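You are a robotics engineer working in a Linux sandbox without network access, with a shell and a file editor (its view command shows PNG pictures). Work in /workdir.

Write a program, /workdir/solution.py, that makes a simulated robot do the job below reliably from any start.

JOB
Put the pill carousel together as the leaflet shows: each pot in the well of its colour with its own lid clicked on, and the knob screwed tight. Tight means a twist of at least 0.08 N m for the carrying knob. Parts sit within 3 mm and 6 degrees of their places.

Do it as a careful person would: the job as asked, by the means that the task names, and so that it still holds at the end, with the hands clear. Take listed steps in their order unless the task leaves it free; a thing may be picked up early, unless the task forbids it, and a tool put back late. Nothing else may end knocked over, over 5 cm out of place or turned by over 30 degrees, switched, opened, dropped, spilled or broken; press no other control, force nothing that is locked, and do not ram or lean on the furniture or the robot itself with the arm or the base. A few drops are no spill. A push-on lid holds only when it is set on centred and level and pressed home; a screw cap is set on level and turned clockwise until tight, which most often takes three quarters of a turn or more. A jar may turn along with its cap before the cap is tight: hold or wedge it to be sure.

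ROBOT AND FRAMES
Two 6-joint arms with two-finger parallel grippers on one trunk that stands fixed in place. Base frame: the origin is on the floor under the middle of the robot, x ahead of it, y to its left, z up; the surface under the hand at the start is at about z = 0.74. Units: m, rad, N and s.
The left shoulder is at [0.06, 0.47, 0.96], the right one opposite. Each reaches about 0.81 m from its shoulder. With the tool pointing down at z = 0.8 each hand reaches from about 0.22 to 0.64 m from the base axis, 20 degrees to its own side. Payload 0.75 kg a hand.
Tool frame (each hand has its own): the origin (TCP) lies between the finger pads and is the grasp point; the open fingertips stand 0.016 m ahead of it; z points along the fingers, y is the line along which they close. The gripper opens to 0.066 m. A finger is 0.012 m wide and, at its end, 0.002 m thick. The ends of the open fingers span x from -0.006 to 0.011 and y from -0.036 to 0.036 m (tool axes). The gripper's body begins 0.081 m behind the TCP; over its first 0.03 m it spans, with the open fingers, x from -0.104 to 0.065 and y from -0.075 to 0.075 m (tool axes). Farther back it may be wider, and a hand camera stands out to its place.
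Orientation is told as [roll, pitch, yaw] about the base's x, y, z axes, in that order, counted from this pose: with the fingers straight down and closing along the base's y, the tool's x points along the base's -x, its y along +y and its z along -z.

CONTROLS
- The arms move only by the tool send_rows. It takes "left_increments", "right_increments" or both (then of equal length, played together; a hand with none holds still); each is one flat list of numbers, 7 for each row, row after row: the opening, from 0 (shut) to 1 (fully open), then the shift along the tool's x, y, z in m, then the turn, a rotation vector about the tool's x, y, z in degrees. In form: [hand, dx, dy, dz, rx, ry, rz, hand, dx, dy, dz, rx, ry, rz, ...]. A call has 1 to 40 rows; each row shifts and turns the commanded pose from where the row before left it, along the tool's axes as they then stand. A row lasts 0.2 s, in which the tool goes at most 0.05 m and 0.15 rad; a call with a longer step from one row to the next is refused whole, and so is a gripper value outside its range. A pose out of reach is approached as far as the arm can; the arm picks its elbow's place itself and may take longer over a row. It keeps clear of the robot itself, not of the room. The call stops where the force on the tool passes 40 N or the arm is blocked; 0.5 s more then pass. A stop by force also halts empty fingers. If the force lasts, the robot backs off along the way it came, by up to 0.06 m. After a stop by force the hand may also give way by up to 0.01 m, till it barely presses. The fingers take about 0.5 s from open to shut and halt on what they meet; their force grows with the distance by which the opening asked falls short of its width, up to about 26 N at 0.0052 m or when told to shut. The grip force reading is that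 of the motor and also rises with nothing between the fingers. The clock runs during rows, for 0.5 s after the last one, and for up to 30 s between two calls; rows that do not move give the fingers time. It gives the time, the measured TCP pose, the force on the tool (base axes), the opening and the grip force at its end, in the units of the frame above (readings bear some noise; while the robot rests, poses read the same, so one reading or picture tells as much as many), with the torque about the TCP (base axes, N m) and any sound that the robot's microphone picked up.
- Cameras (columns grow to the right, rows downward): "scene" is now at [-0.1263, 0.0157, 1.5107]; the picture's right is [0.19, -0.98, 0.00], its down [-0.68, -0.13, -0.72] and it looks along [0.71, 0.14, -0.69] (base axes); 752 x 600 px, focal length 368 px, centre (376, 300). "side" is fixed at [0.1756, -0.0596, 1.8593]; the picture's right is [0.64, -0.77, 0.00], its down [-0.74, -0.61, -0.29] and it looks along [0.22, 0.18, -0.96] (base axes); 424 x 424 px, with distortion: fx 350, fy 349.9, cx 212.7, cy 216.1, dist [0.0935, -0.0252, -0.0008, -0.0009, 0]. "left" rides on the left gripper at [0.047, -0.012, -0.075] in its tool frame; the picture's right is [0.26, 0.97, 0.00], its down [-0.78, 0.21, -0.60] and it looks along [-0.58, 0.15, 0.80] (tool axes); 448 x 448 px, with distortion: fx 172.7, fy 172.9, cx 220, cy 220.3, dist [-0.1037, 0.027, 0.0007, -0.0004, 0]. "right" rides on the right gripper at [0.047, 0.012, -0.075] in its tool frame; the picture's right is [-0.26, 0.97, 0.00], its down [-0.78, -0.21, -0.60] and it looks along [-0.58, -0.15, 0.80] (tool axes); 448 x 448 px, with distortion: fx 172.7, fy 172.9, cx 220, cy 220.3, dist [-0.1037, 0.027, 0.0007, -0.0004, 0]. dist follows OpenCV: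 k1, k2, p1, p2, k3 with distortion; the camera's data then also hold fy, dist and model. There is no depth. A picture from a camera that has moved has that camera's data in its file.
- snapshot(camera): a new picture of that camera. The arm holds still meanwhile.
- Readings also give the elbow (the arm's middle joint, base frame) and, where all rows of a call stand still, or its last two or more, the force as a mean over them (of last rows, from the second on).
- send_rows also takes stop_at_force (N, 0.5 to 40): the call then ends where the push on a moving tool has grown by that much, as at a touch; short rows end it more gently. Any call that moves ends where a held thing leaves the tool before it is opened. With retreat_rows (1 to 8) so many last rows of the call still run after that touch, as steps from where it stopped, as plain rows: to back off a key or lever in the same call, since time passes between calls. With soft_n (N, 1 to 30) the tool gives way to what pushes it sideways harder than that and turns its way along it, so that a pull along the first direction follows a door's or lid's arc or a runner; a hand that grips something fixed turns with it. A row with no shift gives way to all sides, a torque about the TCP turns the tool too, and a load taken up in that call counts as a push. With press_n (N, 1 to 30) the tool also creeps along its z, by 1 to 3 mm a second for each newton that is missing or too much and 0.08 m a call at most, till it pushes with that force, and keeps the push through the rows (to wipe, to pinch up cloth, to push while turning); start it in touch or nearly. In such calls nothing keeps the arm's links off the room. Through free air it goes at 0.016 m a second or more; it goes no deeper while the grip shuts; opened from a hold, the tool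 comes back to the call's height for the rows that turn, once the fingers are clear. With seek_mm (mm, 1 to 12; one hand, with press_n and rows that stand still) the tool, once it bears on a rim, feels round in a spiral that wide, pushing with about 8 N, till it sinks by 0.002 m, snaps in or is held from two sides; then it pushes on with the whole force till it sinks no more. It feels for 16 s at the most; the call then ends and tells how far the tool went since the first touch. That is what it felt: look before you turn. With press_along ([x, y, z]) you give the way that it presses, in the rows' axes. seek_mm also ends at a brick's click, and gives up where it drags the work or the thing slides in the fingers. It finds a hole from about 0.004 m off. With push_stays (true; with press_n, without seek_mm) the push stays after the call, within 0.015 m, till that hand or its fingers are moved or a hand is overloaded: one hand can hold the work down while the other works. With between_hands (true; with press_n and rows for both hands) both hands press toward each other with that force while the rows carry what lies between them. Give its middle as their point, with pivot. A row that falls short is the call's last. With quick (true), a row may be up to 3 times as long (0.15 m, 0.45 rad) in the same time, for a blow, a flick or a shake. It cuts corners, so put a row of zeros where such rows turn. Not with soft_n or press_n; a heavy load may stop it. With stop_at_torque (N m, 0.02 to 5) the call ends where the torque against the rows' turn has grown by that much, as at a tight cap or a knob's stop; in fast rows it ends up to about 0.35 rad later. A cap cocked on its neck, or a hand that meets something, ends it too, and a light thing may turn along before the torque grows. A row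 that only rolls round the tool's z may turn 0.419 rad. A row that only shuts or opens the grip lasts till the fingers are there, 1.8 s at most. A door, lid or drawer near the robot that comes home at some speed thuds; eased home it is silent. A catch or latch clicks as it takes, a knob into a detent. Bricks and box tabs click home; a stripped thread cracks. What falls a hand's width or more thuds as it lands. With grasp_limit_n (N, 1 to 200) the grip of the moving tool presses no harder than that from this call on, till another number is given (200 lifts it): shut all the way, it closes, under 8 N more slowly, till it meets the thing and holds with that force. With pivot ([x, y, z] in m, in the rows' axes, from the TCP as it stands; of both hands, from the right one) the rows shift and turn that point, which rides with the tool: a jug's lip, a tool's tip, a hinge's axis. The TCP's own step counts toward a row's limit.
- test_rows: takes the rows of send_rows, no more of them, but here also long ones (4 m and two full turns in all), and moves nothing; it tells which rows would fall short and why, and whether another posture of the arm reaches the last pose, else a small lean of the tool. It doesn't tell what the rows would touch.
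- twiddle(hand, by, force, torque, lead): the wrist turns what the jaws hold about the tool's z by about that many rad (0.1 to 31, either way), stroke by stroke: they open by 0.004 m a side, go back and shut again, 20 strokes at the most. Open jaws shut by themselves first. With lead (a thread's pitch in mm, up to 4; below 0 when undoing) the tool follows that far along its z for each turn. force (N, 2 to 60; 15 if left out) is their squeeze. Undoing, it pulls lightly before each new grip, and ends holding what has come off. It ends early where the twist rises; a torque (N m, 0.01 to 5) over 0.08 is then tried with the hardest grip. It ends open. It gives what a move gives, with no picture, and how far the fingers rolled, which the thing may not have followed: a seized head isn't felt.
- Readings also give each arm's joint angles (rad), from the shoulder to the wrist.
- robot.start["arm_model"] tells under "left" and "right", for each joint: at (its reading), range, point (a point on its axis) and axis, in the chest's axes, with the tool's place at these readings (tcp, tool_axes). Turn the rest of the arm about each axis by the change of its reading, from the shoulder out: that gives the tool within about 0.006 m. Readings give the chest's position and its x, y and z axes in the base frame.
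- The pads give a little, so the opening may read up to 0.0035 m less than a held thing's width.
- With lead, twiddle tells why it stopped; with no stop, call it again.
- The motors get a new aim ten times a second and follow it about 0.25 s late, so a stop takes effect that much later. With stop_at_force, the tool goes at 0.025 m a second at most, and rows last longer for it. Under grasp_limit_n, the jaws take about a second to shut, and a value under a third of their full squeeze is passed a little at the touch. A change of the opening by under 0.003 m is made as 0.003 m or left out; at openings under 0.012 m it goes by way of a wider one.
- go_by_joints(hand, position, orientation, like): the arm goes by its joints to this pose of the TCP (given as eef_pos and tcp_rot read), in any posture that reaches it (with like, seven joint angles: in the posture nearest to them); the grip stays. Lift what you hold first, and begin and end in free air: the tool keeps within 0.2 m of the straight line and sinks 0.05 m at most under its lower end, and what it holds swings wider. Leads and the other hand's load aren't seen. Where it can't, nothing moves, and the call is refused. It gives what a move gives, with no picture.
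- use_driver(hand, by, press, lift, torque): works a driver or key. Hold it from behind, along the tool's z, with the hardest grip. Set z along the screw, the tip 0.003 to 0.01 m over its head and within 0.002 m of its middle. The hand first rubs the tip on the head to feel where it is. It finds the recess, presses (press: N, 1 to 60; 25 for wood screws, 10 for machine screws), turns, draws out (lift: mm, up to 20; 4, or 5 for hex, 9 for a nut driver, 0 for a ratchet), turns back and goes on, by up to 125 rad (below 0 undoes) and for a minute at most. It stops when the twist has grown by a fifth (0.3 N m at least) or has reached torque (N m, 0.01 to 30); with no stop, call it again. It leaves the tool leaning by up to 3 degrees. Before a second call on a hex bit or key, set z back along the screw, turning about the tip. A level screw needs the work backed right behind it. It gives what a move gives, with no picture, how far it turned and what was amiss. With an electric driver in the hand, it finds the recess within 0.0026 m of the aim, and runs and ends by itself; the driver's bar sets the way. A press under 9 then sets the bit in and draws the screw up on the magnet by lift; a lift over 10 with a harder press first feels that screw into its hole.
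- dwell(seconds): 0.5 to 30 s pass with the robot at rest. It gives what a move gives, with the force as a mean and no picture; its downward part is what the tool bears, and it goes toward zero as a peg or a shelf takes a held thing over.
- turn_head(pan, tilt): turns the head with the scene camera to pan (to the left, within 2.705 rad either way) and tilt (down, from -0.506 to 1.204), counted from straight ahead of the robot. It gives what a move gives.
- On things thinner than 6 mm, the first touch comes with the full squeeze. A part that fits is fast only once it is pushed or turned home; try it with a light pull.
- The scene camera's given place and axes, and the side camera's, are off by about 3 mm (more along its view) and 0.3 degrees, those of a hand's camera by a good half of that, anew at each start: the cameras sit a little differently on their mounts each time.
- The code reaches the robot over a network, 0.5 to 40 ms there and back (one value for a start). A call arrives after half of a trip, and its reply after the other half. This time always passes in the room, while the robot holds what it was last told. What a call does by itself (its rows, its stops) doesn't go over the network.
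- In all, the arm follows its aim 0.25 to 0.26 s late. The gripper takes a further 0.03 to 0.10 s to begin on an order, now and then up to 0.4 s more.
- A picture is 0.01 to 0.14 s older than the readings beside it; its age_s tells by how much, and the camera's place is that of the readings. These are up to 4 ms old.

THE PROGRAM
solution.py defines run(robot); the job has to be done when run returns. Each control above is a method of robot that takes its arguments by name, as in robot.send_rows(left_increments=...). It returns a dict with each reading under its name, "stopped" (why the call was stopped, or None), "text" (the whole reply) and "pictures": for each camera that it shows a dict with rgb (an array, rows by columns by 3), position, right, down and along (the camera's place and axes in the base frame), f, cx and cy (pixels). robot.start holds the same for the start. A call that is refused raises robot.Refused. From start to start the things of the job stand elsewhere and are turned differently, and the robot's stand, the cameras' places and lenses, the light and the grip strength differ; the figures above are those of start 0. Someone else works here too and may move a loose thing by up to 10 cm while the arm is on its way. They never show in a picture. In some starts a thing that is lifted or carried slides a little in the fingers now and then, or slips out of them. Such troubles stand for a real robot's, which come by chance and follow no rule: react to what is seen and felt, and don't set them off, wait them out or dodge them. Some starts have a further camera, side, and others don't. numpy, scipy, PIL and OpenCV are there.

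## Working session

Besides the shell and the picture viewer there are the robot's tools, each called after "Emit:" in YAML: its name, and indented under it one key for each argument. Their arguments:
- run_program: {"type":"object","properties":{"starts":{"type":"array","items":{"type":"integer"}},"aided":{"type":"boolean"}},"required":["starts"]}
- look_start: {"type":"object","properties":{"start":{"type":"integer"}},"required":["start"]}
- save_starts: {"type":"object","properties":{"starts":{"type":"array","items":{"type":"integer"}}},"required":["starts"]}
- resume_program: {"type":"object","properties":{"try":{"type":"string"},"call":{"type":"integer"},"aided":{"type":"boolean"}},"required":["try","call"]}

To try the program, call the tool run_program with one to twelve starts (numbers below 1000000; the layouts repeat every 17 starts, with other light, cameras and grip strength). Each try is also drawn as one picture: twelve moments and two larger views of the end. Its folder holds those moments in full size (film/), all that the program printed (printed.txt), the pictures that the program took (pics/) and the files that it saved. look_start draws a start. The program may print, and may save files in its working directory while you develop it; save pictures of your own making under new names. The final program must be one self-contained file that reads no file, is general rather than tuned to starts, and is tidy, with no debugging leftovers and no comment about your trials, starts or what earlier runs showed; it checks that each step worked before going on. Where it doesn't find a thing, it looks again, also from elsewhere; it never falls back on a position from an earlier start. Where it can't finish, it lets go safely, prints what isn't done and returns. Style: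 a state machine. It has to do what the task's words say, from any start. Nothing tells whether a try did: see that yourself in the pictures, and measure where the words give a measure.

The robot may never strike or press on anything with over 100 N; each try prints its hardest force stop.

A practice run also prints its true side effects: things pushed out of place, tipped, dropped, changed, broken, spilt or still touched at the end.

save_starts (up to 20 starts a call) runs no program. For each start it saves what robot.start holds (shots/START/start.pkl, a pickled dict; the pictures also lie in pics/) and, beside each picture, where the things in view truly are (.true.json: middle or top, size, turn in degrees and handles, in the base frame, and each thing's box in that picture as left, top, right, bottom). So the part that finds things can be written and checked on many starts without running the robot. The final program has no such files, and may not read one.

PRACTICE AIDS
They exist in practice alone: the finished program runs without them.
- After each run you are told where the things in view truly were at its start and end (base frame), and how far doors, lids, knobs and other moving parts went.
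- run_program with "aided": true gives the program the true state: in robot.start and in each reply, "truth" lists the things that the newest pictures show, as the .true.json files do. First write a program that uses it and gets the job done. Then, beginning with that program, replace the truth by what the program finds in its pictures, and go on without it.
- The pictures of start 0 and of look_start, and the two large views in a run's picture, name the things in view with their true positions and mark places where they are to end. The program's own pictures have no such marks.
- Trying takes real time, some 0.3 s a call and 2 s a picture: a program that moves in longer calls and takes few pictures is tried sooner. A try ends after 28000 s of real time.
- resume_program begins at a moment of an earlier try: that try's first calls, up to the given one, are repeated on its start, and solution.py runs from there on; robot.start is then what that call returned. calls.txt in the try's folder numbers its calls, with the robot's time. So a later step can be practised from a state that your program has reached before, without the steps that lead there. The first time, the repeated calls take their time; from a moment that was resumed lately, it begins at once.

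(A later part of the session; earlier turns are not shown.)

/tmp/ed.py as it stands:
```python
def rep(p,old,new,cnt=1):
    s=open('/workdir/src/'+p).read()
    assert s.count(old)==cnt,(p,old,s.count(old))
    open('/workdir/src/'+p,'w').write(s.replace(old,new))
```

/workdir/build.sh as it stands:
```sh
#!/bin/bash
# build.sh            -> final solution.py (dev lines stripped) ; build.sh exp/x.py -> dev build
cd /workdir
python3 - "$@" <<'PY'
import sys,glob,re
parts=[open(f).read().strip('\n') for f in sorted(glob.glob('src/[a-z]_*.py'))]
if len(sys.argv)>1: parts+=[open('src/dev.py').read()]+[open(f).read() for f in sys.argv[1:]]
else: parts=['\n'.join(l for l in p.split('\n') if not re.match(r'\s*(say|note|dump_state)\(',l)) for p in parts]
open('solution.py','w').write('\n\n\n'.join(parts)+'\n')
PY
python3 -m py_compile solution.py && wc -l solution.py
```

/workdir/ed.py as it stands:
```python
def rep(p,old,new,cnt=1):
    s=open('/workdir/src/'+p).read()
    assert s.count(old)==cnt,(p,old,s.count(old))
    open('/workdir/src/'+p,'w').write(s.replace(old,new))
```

Emit:
run_program:
  starts: [42,55,57,59,72,74,28,30,32,35,43,44]
  aided: true

```text
start 42: the program ran to its end; ended at 968 s after 551 calls; force stops 0; side effects: none; picture: runs/019_start42/film.png
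truly, at the start (base frame, m): carousel foot middle [0.54, -0.03, 0.806], turned -90.0 degrees; glide ring middle [0.398, 0.124, 0.744], turned -26.0 degrees; carousel turntable middle [0.563, 0.319, 0.754], turned 23.0 degrees; red pill pot middle [0.547, 0.137, 0.757], turned 161.0 degrees; orange pill pot middle [0.435, -0.526, 0.757], turned -175.0 degrees; yellow pill pot middle [0.595, -0.343, 0.757], turned -95.0 degrees; green pill pot middle [0.513, -0.35, 0.757], turned -77.0 degrees; blue pill pot middle [0.661, -0.094, 0.757], turned 96.0 degrees; purple pill pot middle [0.712, -0.354, 0.757], turned 22.0 degrees; pink pill pot middle [0.679, -0.275, 0.757], turned 113.0 degrees; long column middle [0.408, 0.002, 0.76], turned -109.0 degrees; dose dish middle [0.362, 0.211, 0.747], turned 176.0 degrees; short column middle [0.404, 0.34, 0.746], turned -12.0 degrees; red pot lid middle [0.723, -0.434, 0.746], turned -136.0 degrees; orange pot lid middle [0.471, -0.453, 0.746], turned -177.0 degrees; yellow pot lid middle [0.391, -0.247, 0.746], turned -86.0 degrees
truly, at the end (base frame, m): carousel foot middle [0.428, 0.089, 0.805], turned -100.0 degrees; glide ring middle [0.428, 0.088, 0.76], turned -66.0 degrees; carousel turntable middle [0.427, 0.088, 0.778], turned 166.0 degrees; red pill pot middle [0.443, 0.152, 0.786], turned 41.0 degrees; orange pill pot middle [0.487, 0.116, 0.786], turned 46.0 degrees; yellow pill pot middle [0.486, 0.058, 0.786], turned 51.0 degrees; green pill pot middle [0.441, 0.023, 0.786], turned 13.0 degrees; blue pill pot middle [0.385, 0.037, 0.786], turned 142.0 degrees; purple pill pot middle [0.361, 0.089, 0.786], turned 11.0 degrees; pink pill pot middle [0.386, 0.14, 0.786], turned 50.0 degrees; long column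 middle [0.427, 0.088, 0.812], turned -142.0 degrees; dose dish middle [0.427, 0.089, 0.839], turned 149.0 degrees; short column middle [0.427, 0.088, 0.852], turned -61.0 degrees; red pot lid middle [0.443, 0.152, 0.801], turned 115.0 degrees; orange pot lid middle [0.487, 0.116, 0.801], turned -9.0 degrees; yellow pot lid middle [0.486, 0.058, 0.801], turned 2.0 degrees
Setback: the turntable is not where it was
The carousel is put together.

start 55: the program ran to its end; ended at 756 s after 462 calls; force stops 0; side effects: none; picture: runs/019_start55/film.png
truly, at the start (base frame, m): carousel foot middle [0.436, 0.04, 0.806], turned -97.0 degrees; glide ring middle [0.575, -0.016, 0.744], turned -162.0 degrees; carousel turntable middle [0.494, 0.267, 0.754], turned -177.0 degrees; red pill pot middle [0.492, -0.22, 0.757], turned -5.0 degrees; orange pill pot middle [0.443, -0.13, 0.757], turned 34.0 degrees; yellow pill pot middle [0.651, -0.251, 0.757], turned -89.0 degrees; green pill pot middle [0.365, -0.524, 0.757], turned 67.0 degrees; blue pill pot middle [0.541, -0.344, 0.757], turned -102.0 degrees; purple pill pot middle [0.373, -0.228, 0.757], turned -93.0 degrees; pink pill pot middle [0.543, -0.101, 0.757], turned 86.0 degrees; long column middle [0.231, 0.078, 0.76], turned -40.0 degrees; dose dish middle [0.259, 0.195, 0.747], turned -21.0 degrees; short column middle [0.322, 0.303, 0.746], turned 108.0 degrees; red pot lid middle [0.268, -0.362, 0.746], turned 33.0 degrees; orange pot lid middle [0.363, -0.152, 0.746], turned 80.0 degrees; yellow pot lid middle [0.423, -0.317, 0.746], turned -166.0 degrees
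truly, at the end (base frame, m): carousel foot middle [0.437, 0.05, 0.805], turned -101.0 degrees; glide ring middle [0.437, 0.05, 0.76], turned 174.0 degrees; carousel turntable middle [0.437, 0.05, 0.778], turned -177.0 degrees; red pill pot middle [0.434, 0.116, 0.786], turned -121.0 degrees; orange pill pot middle [0.487, 0.094, 0.786], turned -145.0 degrees; yellow pill pot middle [0.503, 0.038, 0.786], turned 68.0 degrees; green pill pot middle [0.469, -0.008, 0.786], turned -165.0 degrees; blue pill pot middle [0.411, -0.011, 0.786], turned -51.0 degrees; purple pill pot middle [0.373, 0.033, 0.786], turned -115.0 degrees; pink pill pot middle [0.383, 0.089, 0.786], turned 5.0 degrees; long column middle [0.437, 0.05, 0.812], turned 43.0 degrees; dose dish middle [0.437, 0.05, 0.839], turned -37.0 degrees; short column middle [0.436, 0.05, 0.852], turned 89.0 degrees; red pot lid middle [0.434, 0.116, 0.801], turned -149.0 degrees; orange pot lid middle [0.487, 0.094, 0.801], turned -130.0 degrees; yellow pot lid middle [0.503, 0.038, 0.801], turned 17.0 degrees
The carousel is put together.

start 57: the program ran to its end; ended at 944 s after 591 calls; force stops 0; side effects: none; picture: runs/019_start57/film.png
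truly, at the start (base frame, m): carousel foot middle [0.507, 0.134, 0.806], turned 89.0 degrees; glide ring middle [0.345, 0.146, 0.744], turned -81.0 degrees; carousel turntable middle [0.505, 0.364, 0.754], turned 11.0 degrees; red pill pot middle [0.563, -0.014, 0.757], turned 155.0 degrees; orange pill pot middle [0.635, -0.132, 0.757], turned 170.0 degrees; yellow pill pot middle [0.533, -0.252, 0.757], turned 51.0 degrees; green pill pot middle [0.617, -0.27, 0.757], turned 40.0 degrees; blue pill pot middle [0.455, -0.427, 0.757], turned -105.0 degrees; purple pill pot middle [0.311, -0.185, 0.757], turned 123.0 degrees; pink pill pot middle [0.563, -0.177, 0.757], turned -16.0 degrees; long column middle [0.328, 0.058, 0.76], turned -18.0 degrees; dose dish middle [0.305, 0.253, 0.747], turned -126.0 degrees; short column middle [0.299, 0.375, 0.746], turned 100.0 degrees; red pot lid middle [0.621, -0.411, 0.746], turned -21.0 degrees; orange pot lid middle [0.328, -0.294, 0.746], turned -177.0 degrees; yellow pot lid middle [0.397, -0.002, 0.746], turned -116.0 degrees
truly, at the end (base frame, m): carousel foot middle [0.455, 0.119, 0.805], turned 81.0 degrees; glide ring middle [0.455, 0.118, 0.76], turned -102.0 degrees; carousel turntable middle [0.455, 0.119, 0.778], turned -176.0 degrees; red pill pot middle [0.45, 0.185, 0.786], turned 14.0 degrees; orange pill pot middle [0.503, 0.163, 0.786], turned -3.0 degrees; yellow pill pot middle [0.52, 0.108, 0.786], turned -158.0 degrees; green pill pot middle [0.488, 0.06, 0.786], turned 149.0 degrees; blue pill pot middle [0.429, 0.057, 0.786], turned -54.0 degrees; purple pill pot middle [0.391, 0.1, 0.786], turned 67.0 degrees; pink pill pot middle [0.399, 0.157, 0.786], turned -83.0 degrees; long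 column middle [0.454, 0.119, 0.812], turned -41.0 degrees; dose dish middle [0.454, 0.118, 0.839], turned -129.0 degrees; short column middle [0.454, 0.118, 0.852], turned 75.0 degrees; red pot lid middle [0.45, 0.185, 0.801], turned -115.0 degrees; orange pot lid middle [0.503, 0.163, 0.801], turned 35.0 degrees; yellow pot lid middle [0.52, 0.108, 0.801], turned -5.0 degrees
The carousel is put together.

start 59: the program ran to its end; ended at 925 s after 540 calls; force stops 0; side effects: none; picture: runs/019_start59/film.png
truly, at the start (base frame, m): carousel foot middle [0.54, -0.03, 0.806], turned -90.0 degrees; glide ring middle [0.398, 0.124, 0.744], turned -26.0 degrees; carousel turntable middle [0.563, 0.319, 0.754], turned 23.0 degrees; red pill pot middle [0.547, 0.137, 0.757], turned 161.0 degrees; orange pill pot middle [0.435, -0.526, 0.757], turned -175.0 degrees; yellow pill pot middle [0.595, -0.343, 0.757], turned -95.0 degrees; green pill pot middle [0.513, -0.35, 0.757], turned -77.0 degrees; blue pill pot middle [0.661, -0.094, 0.757], turned 96.0 degrees; purple pill pot middle [0.712, -0.354, 0.757], turned 22.0 degrees; pink pill pot middle [0.679, -0.275, 0.757], turned 113.0 degrees; long column middle [0.408, 0.002, 0.76], turned -109.0 degrees; dose dish middle [0.362, 0.211, 0.747], turned 176.0 degrees; short column middle [0.404, 0.34, 0.746], turned -12.0 degrees; red pot lid middle [0.723, -0.434, 0.746], turned -136.0 degrees; orange pot lid middle [0.471, -0.453, 0.746], turned -177.0 degrees; yellow pot lid middle [0.391, -0.247, 0.746], turned -86.0 degrees
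truly, at the end (base frame, m): carousel foot middle [0.435, 0.074, 0.805], turned -79.0 degrees; glide ring middle [0.434, 0.074, 0.76], turned -40.0 degrees; carousel turntable middle [0.435, 0.074, 0.778], turned -171.0 degrees; red pill pot middle [0.424, 0.139, 0.786], turned 63.0 degrees; orange pill pot middle [0.479, 0.123, 0.786], turned 63.0 degrees; yellow pill pot middle [0.5, 0.069, 0.786], turned 67.0 degrees; green pill pot middle [0.472, 0.02, 0.786], turned 31.0 degrees; blue pill pot middle [0.415, 0.011, 0.786], turned 164.0 degrees; purple pill pot middle [0.372, 0.05, 0.786], turned 29.0 degrees; pink pill pot middle [0.377, 0.107, 0.786], turned 69.0 degrees; long column middle [0.434, 0.074, 0.812], turned -113.0 degrees; dose dish middle [0.434, 0.074, 0.839], turned 170.0 degrees; red pot lid middle [0.424, 0.139, 0.801], turned 139.0 degrees; orange pot lid middle [0.479, 0.123, 0.801], turned 15.0 degrees; yellow pot lid middle [0.5, 0.069, 0.801], turned 22.0 degrees; green pot lid middle [0.472, 0.02, 0.801], turned -113.0 degrees
The carousel is put together.

start 72: the program ran to its end; ended at 870 s after 517 calls; force stops 0; side effects: none; picture: runs/019_start72/film.png
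truly, at the start (base frame, m): carousel foot middle [0.436, 0.04, 0.806], turned -97.0 degrees; glide ring middle [0.575, -0.016, 0.744], turned -162.0 degrees; carousel turntable middle [0.494, 0.267, 0.754], turned -177.0 degrees; red pill pot middle [0.492, -0.22, 0.757], turned -5.0 degrees; orange pill pot middle [0.443, -0.13, 0.757], turned 34.0 degrees; yellow pill pot middle [0.651, -0.251, 0.757], turned -89.0 degrees; green pill pot middle [0.365, -0.524, 0.757], turned 67.0 degrees; blue pill pot middle [0.541, -0.344, 0.757], turned -102.0 degrees; purple pill pot middle [0.373, -0.228, 0.757], turned -93.0 degrees; pink pill pot middle [0.543, -0.101, 0.757], turned 86.0 degrees; long column middle [0.231, 0.078, 0.76], turned -40.0 degrees; dose dish middle [0.259, 0.195, 0.747], turned -21.0 degrees; short column middle [0.322, 0.303, 0.746], turned 108.0 degrees; red pot lid middle [0.268, -0.362, 0.746], turned 33.0 degrees; orange pot lid middle [0.363, -0.152, 0.746], turned 80.0 degrees; yellow pot lid middle [0.423, -0.317, 0.746], turned -166.0 degrees
truly, at the end (base frame, m): carousel foot middle [0.438, 0.057, 0.805], turned 45.0 degrees; glide ring middle [0.438, 0.057, 0.76], turned -36.0 degrees; carousel turntable middle [0.438, 0.056, 0.778], turned -26.0 degrees; red pill pot middle [0.409, -0.003, 0.786], turned 31.0 degrees; orange pill pot middle [0.373, 0.042, 0.786], turned 4.0 degrees; yellow pill pot middle [0.387, 0.098, 0.786], turned -141.0 degrees; green pill pot middle [0.439, 0.123, 0.786], turned -10.0 degrees; blue pill pot middle [0.49, 0.097, 0.786], turned 103.0 degrees; purple pill pot middle [0.502, 0.04, 0.786], turned 37.0 degrees; pink pill pot middle [0.466, -0.004, 0.786], turned 164.0 degrees; long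 column middle [0.438, 0.057, 0.812], turned -166.0 degrees; dose dish middle [0.439, 0.056, 0.839], turned -160.0 degrees; short column middle [0.438, 0.056, 0.852], turned -118.0 degrees; red pot lid middle [0.409, -0.003, 0.801], turned 1.0 degrees; orange pot lid middle [0.373, 0.042, 0.801], turned 20.0 degrees; yellow pot lid middle [0.387, 0.098, 0.801], turned 164.0 degrees
Setback: the ring is not where it was
Setback: the yellow pot did not go in
The carousel is put together.

start 74: the program ran to its end; ended at 1014 s after 601 calls; force stops 0; side effects: none; picture: runs/019_start74/film.png
truly, at the start (base frame, m): carousel foot middle [0.507, 0.134, 0.806], turned 89.0 degrees; glide ring middle [0.345, 0.146, 0.744], turned -81.0 degrees; carousel turntable middle [0.505, 0.364, 0.754], turned 11.0 degrees; red pill pot middle [0.563, -0.014, 0.757], turned 155.0 degrees; orange pill pot middle [0.635, -0.132, 0.757], turned 170.0 degrees; yellow pill pot middle [0.533, -0.252, 0.757], turned 51.0 degrees; green pill pot middle [0.617, -0.27, 0.757], turned 40.0 degrees; blue pill pot middle [0.455, -0.427, 0.757], turned -105.0 degrees; purple pill pot middle [0.311, -0.185, 0.757], turned 123.0 degrees; pink pill pot middle [0.563, -0.177, 0.757], turned -16.0 degrees; long column middle [0.328, 0.058, 0.76], turned -18.0 degrees; dose dish middle [0.305, 0.253, 0.747], turned -126.0 degrees; short column middle [0.299, 0.375, 0.746], turned 100.0 degrees; red pot lid middle [0.621, -0.411, 0.746], turned -21.0 degrees; orange pot lid middle [0.328, -0.294, 0.746], turned -177.0 degrees; yellow pot lid middle [0.397, -0.002, 0.746], turned -116.0 degrees
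truly, at the end (base frame, m): carousel foot middle [0.469, 0.111, 0.805], turned 86.0 degrees; glide ring middle [0.468, 0.112, 0.76], turned -80.0 degrees; carousel turntable middle [0.469, 0.112, 0.778], turned -171.0 degrees; red pill pot middle [0.458, 0.177, 0.786], turned -159.0 degrees; orange pill pot middle [0.513, 0.16, 0.786], turned 9.0 degrees; yellow pill pot middle [0.535, 0.107, 0.786], turned -162.0 degrees; green pill pot middle [0.507, 0.057, 0.786], turned 158.0 degrees; blue pill pot middle [0.449, 0.048, 0.786], turned -51.0 degrees; purple pill pot middle [0.406, 0.088, 0.786], turned 59.0 degrees; pink pill pot middle [0.411, 0.145, 0.786], turned -75.0 degrees; long column middle [0.469, 0.111, 0.812], turned -10.0 degrees; dose dish middle [0.468, 0.111, 0.839], turned -124.0 degrees; short column middle [0.468, 0.111, 0.852], turned 82.0 degrees; red pot lid middle [0.458, 0.177, 0.801], turned -110.0 degrees; orange pot lid middle [0.513, 0.16, 0.801], turned 42.0 degrees; yellow pot lid middle [0.535, 0.107, 0.801], turned 0.0 degrees
Setback: the red pot is not where it was
The carousel is put together.

start 28: the program ran to its end; ended at 863 s after 506 calls; force stops 0; side effects: none; picture: runs/019_start28/film.png
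truly, at the start (base frame, m): carousel foot middle [0.504, -0.039, 0.806], turned -90.0 degrees; glide ring middle [0.358, 0.028, 0.744], turned -154.0 degrees; carousel turntable middle [0.538, 0.222, 0.754], turned -58.0 degrees; red pill pot middle [0.638, -0.321, 0.757], turned 75.0 degrees; orange pill pot middle [0.397, -0.199, 0.757], turned 105.0 degrees; yellow pill pot middle [0.623, -0.118, 0.757], turned -87.0 degrees; green pill pot middle [0.557, -0.316, 0.757], turned -176.0 degrees; blue pill pot middle [0.523, -0.183, 0.757], turned -87.0 degrees; purple pill pot middle [0.491, -0.259, 0.757], turned 69.0 degrees; pink pill pot middle [0.575, -0.434, 0.757], turned -143.0 degrees; long column middle [0.31, 0.359, 0.76], turned 41.0 degrees; dose dish middle [0.344, 0.171, 0.747], turned -59.0 degrees; short column middle [0.494, 0.444, 0.746], turned -14.0 degrees; red pot lid middle [0.287, -0.457, 0.746], turned 4.0 degrees; orange pot lid middle [0.543, -0.543, 0.746], turned 140.0 degrees; yellow pot lid middle [0.66, -0.247, 0.746], turned -24.0 degrees
truly, at the end (base frame, m): carousel foot middle [0.426, 0.065, 0.805], turned -98.0 degrees; glide ring middle [0.426, 0.066, 0.76], turned -163.0 degrees; carousel turntable middle [0.426, 0.065, 0.778], turned -177.0 degrees; red pill pot middle [0.422, 0.131, 0.786], turned -24.0 degrees; orange pill pot middle [0.475, 0.109, 0.786], turned -72.0 degrees; yellow pill pot middle [0.491, 0.053, 0.786], turned 45.0 degrees; green pill pot middle [0.458, 0.007, 0.786], turned -77.0 degrees; blue pill pot middle [0.4, 0.004, 0.786], turned -50.0 degrees; purple pill pot middle [0.362, 0.048, 0.786], turned 57.0 degrees; pink pill pot middle [0.372, 0.104, 0.786], turned 177.0 degrees; long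 column middle [0.425, 0.065, 0.812], turned 15.0 degrees; dose dish middle [0.426, 0.065, 0.839], turned -66.0 degrees; red pot lid middle [0.422, 0.131, 0.801], turned -121.0 degrees; orange pot lid middle [0.475, 0.109, 0.801], turned 27.0 degrees; yellow pot lid middle [0.491, 0.053, 0.801], turned 133.0 degrees; green pot lid middle [0.458, 0.007, 0.801], turned -77.0 degrees
Setback: the foot has moved
The carousel is put together.

start 30: the program ran to its end; ended at 988 s after 574 calls; force stops 0; side effects: none; picture: runs/019_start30/film.png
truly, at the start (base frame, m): carousel foot middle [0.572, 0.074, 0.806], turned -92.0 degrees; glide ring middle [0.397, 0.021, 0.744], turned 32.0 degrees; carousel turntable middle [0.51, 0.411, 0.754], turned -64.0 degrees; red pill pot middle [0.599, 0.232, 0.757], turned -149.0 degrees; orange pill pot middle [0.475, 0.204, 0.757], turned -14.0 degrees; yellow pill pot middle [0.665, -0.189, 0.757], turned 162.0 degrees; green pill pot middle [0.525, -0.264, 0.757], turned -70.0 degrees; blue pill pot middle [0.651, -0.305, 0.757], turned 67.0 degrees; purple pill pot middle [0.495, -0.338, 0.757], turned -110.0 degrees; pink pill pot middle [0.65, -0.072, 0.757], turned 116.0 degrees; long column middle [0.537, 0.24, 0.76], turned 169.0 degrees; dose dish middle [0.4, 0.219, 0.747], turned -84.0 degrees; short column middle [0.283, 0.486, 0.746], turned -10.0 degrees; red pot lid middle [0.462, -0.451, 0.746], turned -169.0 degrees; orange pot lid middle [0.293, -0.05, 0.746], turned -47.0 degrees; yellow pot lid middle [0.391, -0.069, 0.746], turned 50.0 degrees
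truly, at the end (base frame, m): carousel foot middle [0.442, 0.099, 0.805], turned 65.0 degrees; glide ring middle [0.442, 0.099, 0.76], turned -176.0 degrees; carousel turntable middle [0.443, 0.1, 0.778], turned -9.0 degrees; red pill pot middle [0.432, 0.034, 0.786], turned -51.0 degrees; orange pill pot middle [0.385, 0.067, 0.786], turned 85.0 degrees; yellow pill pot middle [0.381, 0.124, 0.786], turned 117.0 degrees; green pill pot middle [0.423, 0.163, 0.786], turned -178.0 degrees; blue pill pot middle [0.481, 0.154, 0.786], turned -70.0 degrees; purple pill pot middle [0.509, 0.103, 0.786], turned 63.0 degrees; pink pill pot middle [0.487, 0.05, 0.786], turned -90.0 degrees; long column middle [0.443, 0.1, 0.812], turned -46.0 degrees; dose dish middle [0.443, 0.1, 0.839], turned 75.0 degrees; short column middle [0.443, 0.099, 0.852], turned 96.0 degrees; red pot lid middle [0.432, 0.034, 0.801], turned -126.0 degrees; orange pot lid middle [0.385, 0.067, 0.801], turned 60.0 degrees; yellow pot lid middle [0.381, 0.124, 0.801], turned -39.0 degrees
Setback: the pink pot is not where it was
The carousel is put together.

start 32: the program ran to its end; ended at 875 s after 514 calls; force stops 0; side effects: none; picture: runs/019_start32/film.png
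truly, at the start (base frame, m): carousel foot middle [0.478, -0.024, 0.806], turned -99.0 degrees; glide ring middle [0.313, 0.059, 0.744], turned -55.0 degrees; carousel turntable middle [0.514, 0.271, 0.754], turned 157.0 degrees; red pill pot middle [0.58, -0.237, 0.757], turned -27.0 degrees; orange pill pot middle [0.5, -0.4, 0.757], turned 112.0 degrees; yellow pill pot middle [0.655, -0.051, 0.757], turned -7.0 degrees; green pill pot middle [0.413, -0.511, 0.757], turned -116.0 degrees; blue pill pot middle [0.69, -0.337, 0.757], turned -74.0 degrees; purple pill pot middle [0.503, -0.26, 0.757], turned -104.0 degrees; pink pill pot middle [0.464, -0.179, 0.757], turned 126.0 degrees; long column middle [0.345, 0.138, 0.76], turned -67.0 degrees; dose dish middle [0.326, 0.245, 0.747], turned -56.0 degrees; short column middle [0.438, 0.438, 0.746], turned 134.0 degrees; red pot lid middle [0.307, -0.373, 0.746], turned -104.0 degrees; orange pot lid middle [0.517, -0.506, 0.746], turned 117.0 degrees; yellow pot lid middle [0.34, -0.187, 0.746], turned 72.0 degrees
truly, at the end (base frame, m): carousel foot middle [0.431, 0.072, 0.805], turned -97.0 degrees; glide ring middle [0.431, 0.072, 0.76], turned -90.0 degrees; carousel turntable middle [0.431, 0.072, 0.778], turned -176.0 degrees; red pill pot middle [0.425, 0.138, 0.786], turned -138.0 degrees; orange pill pot middle [0.479, 0.118, 0.786], turned -34.0 degrees; yellow pill pot middle [0.496, 0.062, 0.786], turned 80.0 degrees; green pill pot middle [0.463, 0.014, 0.786], turned 14.0 degrees; blue pill pot middle [0.406, 0.011, 0.786], turned -14.0 degrees; purple pill pot middle [0.367, 0.053, 0.786], turned -114.0 degrees; pink pill pot middle [0.376, 0.11, 0.786], turned 59.0 degrees; long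 column middle [0.431, 0.072, 0.812], turned -79.0 degrees; dose dish middle [0.431, 0.071, 0.839], turned -67.0 degrees; short column middle [0.431, 0.072, 0.852], turned 87.0 degrees; red pot lid middle [0.425, 0.138, 0.801], turned 115.0 degrees; orange pot lid middle [0.479, 0.118, 0.801], turned -41.0 degrees; yellow pot lid middle [0.496, 0.062, 0.801], turned 166.0 degrees
Setback: the yellow pot is not where it was
The carousel is put together.

start 35: the program ran to its end; ended at 865 s after 514 calls; force stops 0; side effects: none; picture: runs/019_start35/film.png
truly, at the start (base frame, m): carousel foot middle [0.531, 0.031, 0.806], turned 19.0 degrees; glide ring middle [0.319, 0.056, 0.744], turned 123.0 degrees; carousel turntable middle [0.518, 0.302, 0.754], turned 19.0 degrees; red pill pot middle [0.55, -0.172, 0.757], turned -87.0 degrees; orange pill pot middle [0.622, -0.188, 0.757], turned 5.0 degrees; yellow pill pot middle [0.333, -0.421, 0.757], turned 102.0 degrees; green pill pot middle [0.343, -0.06, 0.757], turned 58.0 degrees; blue pill pot middle [0.652, -0.332, 0.757], turned -30.0 degrees; purple pill pot middle [0.573, -0.373, 0.757], turned -67.0 degrees; pink pill pot middle [0.489, -0.239, 0.757], turned 47.0 degrees; long column middle [0.344, 0.145, 0.76], turned -91.0 degrees; dose dish middle [0.298, 0.228, 0.747], turned -86.0 degrees; short column middle [0.331, 0.411, 0.746], turned -78.0 degrees; red pot lid middle [0.309, -0.283, 0.746], turned -82.0 degrees; orange pot lid middle [0.411, -0.272, 0.746], turned -65.0 degrees; yellow pot lid middle [0.325, -0.161, 0.746], turned 67.0 degrees
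truly, at the end (base frame, m): carousel foot middle [0.439, 0.065, 0.805], turned 7.0 degrees; glide ring middle [0.439, 0.066, 0.76], turned 119.0 degrees; carousel turntable middle [0.438, 0.065, 0.778], turned 178.0 degrees; red pill pot middle [0.441, 0.131, 0.786], turned 152.0 degrees; orange pill pot middle [0.492, 0.104, 0.786], turned -155.0 degrees; yellow pill pot middle [0.502, 0.047, 0.786], turned -142.0 degrees; green pill pot middle [0.465, 0.004, 0.786], turned 117.0 degrees; blue pill pot middle [0.407, 0.007, 0.786], turned 20.0 degrees; purple pill pot middle [0.373, 0.054, 0.786], turned -67.0 degrees; pink pill pot middle [0.388, 0.108, 0.786], turned -18.0 degrees; long column middle [0.438, 0.065, 0.812], turned -99.0 degrees; dose dish middle [0.438, 0.065, 0.839], turned -98.0 degrees; short column middle [0.438, 0.065, 0.852], turned -125.0 degrees; red pot lid middle [0.441, 0.131, 0.801], turned 112.0 degrees; orange pot lid middle [0.492, 0.104, 0.801], turned 84.0 degrees; yellow pot lid middle [0.502, 0.047, 0.801], turned -143.0 degrees
Setback: the foot has moved
The carousel is put together.

start 43: the program ran to its end; ended at 854 s after 511 calls; force stops 0; side effects: none; picture: runs/019_start43/film.png
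truly, at the start (base frame, m): carousel foot middle [0.487, 0.08, 0.806], turned 180.0 degrees; glide ring middle [0.332, 0.089, 0.744], turned 49.0 degrees; carousel turntable middle [0.522, 0.376, 0.754], turned -117.0 degrees; red pill pot middle [0.336, -0.146, 0.757], turned 145.0 degrees; orange pill pot middle [0.545, -0.055, 0.757], turned 95.0 degrees; yellow pill pot middle [0.571, -0.149, 0.757], turned -53.0 degrees; green pill pot middle [0.315, -0.443, 0.757], turned 167.0 degrees; blue pill pot middle [0.65, -0.373, 0.757], turned -30.0 degrees; purple pill pot middle [0.578, -0.369, 0.757], turned -89.0 degrees; pink pill pot middle [0.424, -0.118, 0.757], turned 43.0 degrees; long column middle [0.302, 0.212, 0.76], turned 58.0 degrees; dose dish middle [0.319, 0.321, 0.747], turned 65.0 degrees; short column middle [0.29, 0.39, 0.746], turned 73.0 degrees; red pot lid middle [0.463, -0.45, 0.746], turned 131.0 degrees; orange pot lid middle [0.5, -0.171, 0.746], turned -96.0 degrees; yellow pot lid middle [0.3, -0.05, 0.746], turned -19.0 degrees
truly, at the end (base frame, m): carousel foot middle [0.45, 0.086, 0.805], turned 129.0 degrees; glide ring middle [0.45, 0.086, 0.76], turned -23.0 degrees; carousel turntable middle [0.45, 0.087, 0.778], turned 137.0 degrees; red pill pot middle [0.494, 0.136, 0.786], turned -29.0 degrees; orange pill pot middle [0.516, 0.082, 0.786], turned -125.0 degrees; yellow pill pot middle [0.487, 0.031, 0.786], turned 44.0 degrees; green pill pot middle [0.43, 0.023, 0.786], turned -143.0 degrees; blue pill pot middle [0.388, 0.062, 0.786], turned -20.0 degrees; purple pill pot middle [0.392, 0.12, 0.786], turned -129.0 degrees; pink pill pot middle [0.44, 0.152, 0.786], turned -79.0 degrees; long column middle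 [0.45, 0.087, 0.812], turned 14.0 degrees; dose dish middle [0.45, 0.087, 0.839], turned 2.0 degrees; short column middle [0.449, 0.087, 0.852], turned -4.0 degrees; red pot lid middle [0.494, 0.136, 0.801], turned -34.0 degrees; orange pot lid middle [0.516, 0.082, 0.801], turned 46.0 degrees; yellow pot lid middle [0.487, 0.031, 0.801], turned 173.0 degrees
Setback: the pink lid is not where it was
The carousel is put together.

start 44: the program ran to its end; ended at 1104 s after 647 calls; force stops 0; side effects: none; picture: runs/019_start44/film.png
truly, at the start (base frame, m): carousel foot middle [0.477, 0.137, 0.806], turned 178.0 degrees; glide ring middle [0.294, 0.105, 0.744], turned 11.0 degrees; carousel turntable middle [0.436, 0.376, 0.754], turned -4.0 degrees; red pill pot middle [0.507, -0.01, 0.757], turned 90.0 degrees; orange pill pot middle [0.46, -0.347, 0.757], turned 42.0 degrees; yellow pill pot middle [0.361, -0.268, 0.757], turned 168.0 degrees; green pill pot middle [0.355, -0.343, 0.757], turned -95.0 degrees; blue pill pot middle [0.554, -0.107, 0.757], turned -179.0 degrees; purple pill pot middle [0.62, -0.346, 0.757], turned -115.0 degrees; pink pill pot middle [0.443, -0.155, 0.757], turned -122.0 degrees; long column middle [0.292, 0.231, 0.76], turned 4.0 degrees; dose dish middle [0.28, 0.371, 0.747], turned -108.0 degrees; short column middle [0.365, 0.143, 0.746], turned 1.0 degrees; red pot lid middle [0.249, -0.431, 0.746], turned -111.0 degrees; orange pot lid middle [0.561, -0.253, 0.746], turned -137.0 degrees; yellow pot lid middle [0.256, -0.067, 0.746], turned -56.0 degrees
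truly, at the end (base frame, m): carousel foot middle [0.465, 0.117, 0.805], turned 157.0 degrees; glide ring middle [0.465, 0.118, 0.76], turned 29.0 degrees; carousel turntable middle [0.465, 0.118, 0.778], turned 170.0 degrees; red pill pot middle [0.477, 0.183, 0.786], turned -83.0 degrees; orange pill pot middle [0.524, 0.149, 0.786], turned -97.0 degrees; yellow pill pot middle [0.527, 0.092, 0.786], turned -102.0 degrees; green pill pot middle [0.484, 0.053, 0.786], turned -42.0 degrees; blue pill pot middle [0.426, 0.064, 0.786], turned -157.0 degrees; purple pill pot middle [0.399, 0.115, 0.786], turned -122.0 degrees; pink pill pot middle [0.421, 0.167, 0.786], turned 134.0 degrees; long column middle [0.465, 0.118, 0.812], turned -24.0 degrees; dose dish middle [0.465, 0.117, 0.839], turned -141.0 degrees; short column middle [0.464, 0.118, 0.852], turned -36.0 degrees; red pot lid middle [0.477, 0.183, 0.801], turned 96.0 degrees; orange pot lid middle [0.524, 0.149, 0.801], turned 51.0 degrees; yellow pot lid middle [0.527, 0.092, 0.801], turned 137.0 degrees
Setback: the yellow lid is not where it was
The carousel is put together.
```

```bash
cd /workdir; cp -r src src_019; python3 t33.py 019 | grep -v "^    \|^ -\|^lid \[\|^pot \[" | cut -c1-200; for r in 72 30; do echo == $r; awk '/=== start_screwing/{f=1} f' runs/019_start$r/dev.txt | grep -v "=== screw\|>> send" | tail -32 | cut -c1-150; done; grep -h "first stroke\|tight" runs/019*/dev.txt | grep -v === | cut -c1-80
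```

```text
ring 12 ok 12 H [-0.9 -0.1  3.6] [0.4 0.5 0.6] D [-1.   0.3 -9.5] [0.4 0.5 1. ]
turntable 12 ok 12 H [-1.1  0.   2.8] [0.6 0.4 0.6] D [-0.7  0.2 -9.4] [0.3 0.4 0.6]
pot 85 ok 85 H [-1.1  0.1  3.5] [0.6 0.5 1. ] D [ 0.   0.1 -7.6] [0.5 0.8 0.7]
lid 84 ok 79 H [-1.1  0.1  3.2] [0.6 0.6 1.1] D [-0.1 -0.3 -7.1] [0.6 0.7 0.6]
long column 12 ok 12 H [-1.2 -0.   3.4] [0.5 0.5 1. ] D [-0.5 -0.2 -9.4] [0.2 0.5 1.1]
dish 12 ok 12 H [-0.9  0.   3.9] [1.1 0.3 1.2] D [ 0.1  0.1 -9.1] [0.5 0.2 1.1]
short column 12 ok 12 H [-0.9  0.   3.8] [0.8 0.2 0.7] D [-0.4  0.  -9.6] [0.5 0.3 1. ]
knob 12 ok 12 H [-0.9 -0.2  3.6] [0.6 0.4 1.3] D [-0.   0.2 -3.8] [0.4 0.3 0.2]

019_start28 rL (-0.8 -0.1) tL (-0.3 1.0) lL (-0.6 -0.5) dL (0.1 0.3) sL (-0.2 -0.3) kL (-0.2 0.5)
019_start30 rL (-1.0 0.4) tL (-0.6 -0.3) lL (-0.7 -0.5) dL (0.2 -0.1) sL (-0.5 -0.1) kL (-0.1 0.3)
019_start32 rL (-1.2 1.1) tL (-0.7 0.1) lL (-0.8 -0.2) dL (0.1 -0.0) sL (-0.4 0.1) kL (0.3 0.1)
019_start35 rL (-0.7 -0.5) tL (-1.1 0.4) lL (-0.2 0.1) dL (0.1 0.0) sL (-0.3 0.6) kL (0.3 -0.0)
019_start42 rL (-1.1 -0.1) tL (-1.3 -0.1) lL (-0.5 0.9) dL (-1.0 0.4) sL (-1.0 0.5) kL (-0.5 0.6)
019_start43 rL (-1.0 0.3) tL (-1.3 0.6) lL (-0.9 -0.2) dL (-0.6 -0.0) sL (-0.6 -0.3) kL (-0.6 0.2)
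019_start44 rL (-1.3 0.3) tL (-0.6 -0.3) lL (-0.5 0.8) dL (0.3 0.2) sL (-0.1 0.3) kL (-0.1 0.7)
019_start55 rR (-0.5 -0.4) tL (-0.8 0.1) lL (-0.7 -0.6) dL (-1.0 -0.2) sL (-1.5 -0.2) kL (0.0 -0.2)
019_start57 rL (-0.8 0.8) tL (-0.7 0.6) lL (-0.5 0.1) dL (0.2 0.2) sL (-0.6 -0.2) kL (0.4 0.3)
019_start59 rL (-1.1 1.0) tL (-0.8 0.8) lL (-0.3 0.2) dL (-0.3 -0.1) sL (-1.1 0.2) kL (-0.1 0.5)
019_start72 rL (-1.1 0.3) tL (-0.3 0.3) lL (-0.1 -0.2) dL (0.9 0.1) sL (0.2 -0.1) kL (0.6 0.1)
019_start74 rL (0.4 -0.5) tL (-0.6 0.1) lL (-0.6 -0.2) dL (0.1 0.2) sL (-0.1 0.4) kL (0.5 -0.2)
== 72
[816.1] rolled -0.98 0.04 0.0338 free -0.6
[818.5] rolled -0.40 0.12 0.0338 free -1.2
[820.8] rolled 0.18 0.05 0.0338 free -1.8
[823.8] rolled 0.45 -0.01 0.0338 free -2.4
[824.9] rolled 0.48 0.16 0.0338 free -2.6
[826.0] rolled 0.54 0.07 0.0338 free -2.7
[828.8] rolled 1.11 0.19 0.0338 free -2.7
[829.9] rolled 1.17 0.09 0.0338 free -3.3
[833.2] rolled 1.44 -0.07 0.0338 free -3.4
[834.6] rolled 1.47 0.14 0.0338 free -3.6
[835.8] rolled 1.52 0.13 0.0338 free -3.7
[837.0] rolled 1.58 0.14 0.0338 free -3.7
[838.1] rolled 1.62 0.19 0.0338 free -3.8
[839.2] rolled 1.67 0.19 0.0338 free -3.8
[840.4] rolled 1.71 0.25 0.0338 free -3.9
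[841.5] rolled 1.77 0.11 0.0338 free -3.9
[844.7] rolled 2.36 0.13 0.0338 free -4.0
[845.8] rolled 2.41 0.14 0.0338 free -4.5
[847.0] rolled 2.45 0.1 0.0338 free -4.6
[848.9] rolled 2.74 0.12 0.0338 free -4.6
[853.8] knob q 0.80 [  2.41   3.1  119.8 ] T[0.437, 0.054, 0.778]/0/-1.0
[857.5] rolled -2.18 0.28 0.0338 free -3.5
[858.7] rolled -2.13 0.25 0.0338 free -4.1
[859.8] tight 0.28 [  0.     0.   119.68]
[859.8] === tightened knob
[859.8] === release knob
[862.3] === check knob
[862.3] locate foot q 0.81 [   1.05    1.35    0.29    5.04    5.57 2556.58] z 0.7393
[862.3] seated knob q 0.94 [ 0.12  1.38  0.01 10.03 43.64 -0.01]  T[0.438, 0.056, 0.778]/0/-26.0
[862.3] === plan knob
[862.3] STATE 516 knob
[862.3] === stop knob
== 30
[920.4] rolled -1.60 0.05 0.0351 free -2.7
[922.7] rolled -1.02 0.01 0.0351 free -3.2
[925.0] rolled -0.43 0.03 0.0351 free -3.8
[927.3] rolled 0.15 0.02 0.0351 free -4.4
[929.7] rolled 0.73 0.01 0.0351 free -5.0
[932.0] rolled 1.31 0.05 0.0351 free -5.6
[934.3] rolled 1.90 0.04 0.0351 free -6.2
[936.6] rolled 2.48 0.01 0.0351 free -6.7
[938.2] rolled 2.73 0.03 0.0351 free -7.3
[943.0] knob q 0.81 [ -0.59   3.45 119.21] T[0.441, 0.096, 0.778]/0/164.0
[946.8] rolled -2.18 0.03 0.0339 free -6.5
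[949.1] rolled -1.59 0.02 0.0339 free -7.1
[951.5] rolled -1.01 0.04 0.0339 free -7.6
[953.8] rolled -0.43 0.09 0.0339 free -8.2
[956.7] rolled -0.03 -0.01 0.0339 free -8.8
[957.9] rolled 0.01 0.04 0.0339 free -9.2
[961.0] rolled 0.59 0.1 0.0339 free -9.2
[963.7] rolled 1.19 0.09 0.0339 free -9.8
[966.0] rolled 1.78 0.05 0.0339 free -10.4
[968.4] rolled 2.38 0.03 0.0339 free -11.0
[970.5] rolled 2.73 0.15 0.0339 free -11.6
[971.6] rolled 2.77 0.18 0.0339 free -12.0
[972.7] rolled 2.82 0.24 0.0339 free -12.0
[973.9] tight 0.4 [  0.    0.  118.1]
[973.9] === tightened knob
[973.9] === release knob
[976.5] === check knob
[976.5] locate foot q 0.81 [   2.03    2.84   -0.28   -2.09    2.48 2854.24] z 0.7387
[976.5] seated knob q 0.94 [ -0.36   0.1    0.25 -17.64  16.55  -0.  ]  T[0.443, 0.1, 0.778]/0/-9.0
[976.5] === plan knob
[976.5] STATE 572 knob
[976.5] === stop knob
[731.1] first stroke [-1.37 -0.08  0.14]
[854.7] tight 0.26 [  0.     0.   119.33]
[836.4] first stroke [-0.41  0.46  0.3 ]
[973.9] tight 0.4 [  0.    0.  118.1]
[734.0] first stroke [-0.9  -0.25  0.12]
[866.3] tight 0.36 [  0.     0.   118.57]
[736.6] first stroke [-1.26 -0.44  0.27]
[856.4] tight 0.45 [  0.     0.   119.41]
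[831.4] first stroke [-0.65 -0.54  0.2 ]
[960.0] tight 0.28 [  0.     0.   118.46]
[734.1] first stroke [-0.89 -0.59 -0.06]
[845.5] tight 0.37 [  0.     0.   119.86]
[962.3] first stroke [-0.29 -0.83  0.03]
[1096.1] tight 0.35 [  0.     0.   118.84]
[621.2] first stroke [-1.12 -0.32  0.04]
[747.4] tight 0.45 [  0.     0.   119.45]
[800.0] first stroke [ 0.86 -0.72 -0.38]
[935.7] tight 0.36 [  0.     0.   118.95]
[804.6] first stroke [-0.38 -0.34  0.29]
[916.9] tight 0.33 [  0.     0.   119.96]
[696.2] first stroke [-0.31 -0.51  0.05]
[859.8] tight 0.28 [  0.     0.   119.68]
[889.5] first stroke [-0.45  0.94  0.14]
[1005.6] tight 0.34 [  0.    0.  119.6]
```

```bash
cd /workdir && grep -B22 -A22 "did not go in" runs/019_start72/dev.txt | cut -c1-230; grep -h "tip q" runs/019*/dev.txt | cut -c1-60 | tr '\n' ' '; grep -c sought runs/019*/dev.txt; grep -h "pressed" runs/019*/dev.txt | awk '{print $3,$4}' | sort | uniq -c; grep -h "SLID" runs/019*/dev.txt | wc -l
```

```text
[177.7] hover [-1.36  0.41  4.88]
[179.4] down [-0.26 -1.09 -7.6 ] [2.8 4.1 6. ]
[179.4] === turn_on green pot
[183.4] === release green pot
[186.3] === check green pot
[186.3] locate foot q 0.86 [ 0.1  -1.16  0.69 -1.32  0.57 31.83] z 0.7404
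[186.3] seated green pot q 0.94 [-1.13  0.32  1.93 -0.83  0.4  -0.  ] T[0.373, 0.016, 0.786]/0/97.0 T[0.435, 0.04, 0.778]/0/86.0
[186.3] === plan green pot
[186.3] STATE 93 green pot
[186.3] === pick yellow pot
[186.3] stance right lean 0.3 cost 0.5
[194.0] locate yellow pot q 1.00 [ 0.64  0.52 -0.47 -0.82 -1.21  0.  ] z 0.7395
[198.8] grasp miss [ 0.18  0.35  0.05 -1.81 -1.96  2.96]
[201.5] in hand yellow pot q 0.95 [ 1.09 -0.01  0.3 ] slid q 0.95 [ 1.08 -0.02  0.32  0.    0.    3.33] T[0.652, -0.253, 0.777]/0/-89.0
[201.5] === fit yellow pot
[201.5] carousel from the head 0.84 [-2.5  -0.8  -0.   -0.   -0.    2.31]
[208.8] in hand yellow pot q 0.81 [-0.  0. -0.] slid q 0.74 [-0.08  0.45 -0.48 -0.    0.   -0.56] T[0.415, -0.025, 0.828]/1/-31.0
[208.8] locate foot q 0.91 [-0.48  0.87 -0.57 -1.11  2.06  3.93] z 0.7398
[214.5] hover [-0.39  0.8   4.11]
[216.3] down [ 1.4  -0.38 -3.84] [-0.6  0.6  7.9]
[233.0]    >> send_rows None ['the right tool went since the first touch: [-0.0039, 0.0021, -0.0001]']
[233.8] sought [-2.89  3.17  4.37] T[0.412, -0.023, 0.784]/2/-30.0 T[0.435, 0.039, 0.805]/0/-97.0
[233.8] !! Setback the yellow pot did not go in
[233.8] === recover yellow pot
[233.8] === fit yellow pot
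[233.8] carousel from the head 0.72 [ -0.05  -1.25   0.     0.    -0.   -70.56]
[235.9] in hand yellow pot q 0.27 [-0.  0. -0.] slid q 0.90 [-0.17  0.31 -5.07 -0.   -0.    0.07] T[0.416, -0.026, 0.822]/1/-30.0
[235.9] !! SLID
[235.9] locate foot q 0.92 [  0.42   0.68   0.04  -1.06   2.16 -57.24] z 0.7398
[241.5] hover [ 0.39 -0.89  5.  ]
[243.2] down [ 0.8   1.15 -7.09] [-0.7  0.3  3.6]
[243.2] === turn_on yellow pot
[246.3] === release yellow pot
[249.2] === check yellow pot
[249.2] locate foot q 0.89 [  0.78  -2.29   0.34  -2.36   1.49 -12.73] z 0.7402
[249.2] seated yellow pot q 1.00 [ 0.31  0.6   0.64 -4.72 -5.83  0.  ] T[0.372, 0.018, 0.786]/0/-83.0 T[0.436, 0.039, 0.778]/0/32.0
[249.2] === plan yellow pot
[249.2] STATE 126 yellow pot
[249.2] === pick orange pot
[249.2] stance right lean 0.3 cost 0.5
[252.3] locate orange pot q 1.00 [ 0.44  1.5  -0.47  0.01 -1.25 -0.  ] z 0.7395
[254.4] grasp miss [ 0.12 -0.74 -1.07 -1.12  4.37 -0.86]
[257.1] in hand orange pot q 1.00 [0.88 0.2  0.08] slid q 1.00 [ 0.87  0.18  0.11  0.    0.   -0.05] T[0.442, -0.13, 0.777]/0/34.0
[257.1] === fit orange pot
[257.1] carousel from the head 0.84 [-2.66 -0.51 -0.   -0.   -0.    1.19]
[99.4] tip q 0.80 [ 0.58 -0.27 -0.01] [112.5] tip q 0.97 [-0.67 -0.37 -0.02] [127.1] tip q 0.74 [-1.12 -0.42 -0.02] [149.4] tip q 0.74 [ 0.03 -0.14 -0.01] [93.3] tip q 0.79 [-0.12  0.02 -0.01] [108.6] tip q 0.72 [-0.56 -0.09 -0.01] [138.9] tip q 0.71 [-0.08 -0.09 -0.02] [74.0] tip q 0.72 [-0.72 -0.42 -0.01] [86.9] tip q 0.82 [-0.61 -0.26 -0.01] [100.3] tip q 0.84 [-0.5  -1.12 -0.02] [126.6] tip q 0.94 [-0.93 -0.93 -0.02] [75.6] tip q 0.72 [-0.39  0.28 -0.01] [88.3] tip q 0.78 [-0.24  0.23 -0.02] [118.9] tip q 0.75 [-0.03  0.17 -0.01] [129.7] tip q 0.85 [ 0.23  0.05 -0.01] [153.3] tip q 0.82 [ 0.41  0.08 -0.02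] [116.2] tip q 1.00 [-1.18  0.48 -0.02] [131.4] tip q 0.82 [-1.5   0.94 -0.02] [144.3] tip q 0.88 [-0.56 -0.08 -0.01] [172.2] tip q 0.68 [ 0.05 -0.32 -0.01] [192.8] tip q 0.84 [-0.15 -0.49 -0.01] [74.4] tip q 0.70 [-0.37 -0.29 -0.01] [85.8] tip q 0.83 [ 0.31 -0.38 -0.01] [108.9] tip q 0.80 [ 0.09 -0.39 -0.01] [72.9] tip q 0.55 [-0.45  0.37  0.  ] [84.0] tip q 0.97 [-0.61  0.32 -0.01] [111.0] tip q 1.00 [-0.94  0.09 -0.01] [77.7] tip q 0.76 [ 0.04 -0.26 -0.01] [102.2] tip q 0.74 [-0.1  -0.05 -0.01] [115.0] tip q 0.97 [ 0.5   0.74 -0.  ] [74.1] tip q 0.85 [ 1.54  0.76 -0.01] [88.1] tip q 0.88 [ 0.95  0.64 -0.01] [113.4] tip q 0.67 [ 1.32  0.78 -0.02] [114.7] tip q 0.88 [-0.56  0.48 -0.02] [132.1] tip q 0.85 [-1.23  1.02 -0.02] [145.6] tip q 0.84 [-0.24  0.83 -0.01] [168.8] tip q 0.56 [ 0.11  0.88 -0.01] [76.3] tip q 0.85 [ 0.24 -0.09 -0.01] [99.5] tip q 0.71 [ 0.56  1.07 -0.02] [128.9] tip q 0.80 [-0.29  1.03 -0.01] [74.1] tip q 0.94 [ 0.87  0.75 -0.01] [86.9] tip q 0.91 [ 0.96  0.98 -0.01] [131.1] tip q 0.82 [ 0.91  1.06 -0.01] runs/019_start28/dev.txt:0
runs/019_start30/dev.txt:1
runs/019_start32/dev.txt:1
runs/019_start35/dev.txt:2
runs/019_start42/dev.txt:0
runs/019_start43/dev.txt:0
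runs/019_start44/dev.txt:1
runs/019_start55/dev.txt:0
runs/019_start57/dev.txt:0
runs/019_start59/dev.txt:0
runs/019_start72/dev.txt:2
runs/019_start74/dev.txt:0
     82 11 1
17
```

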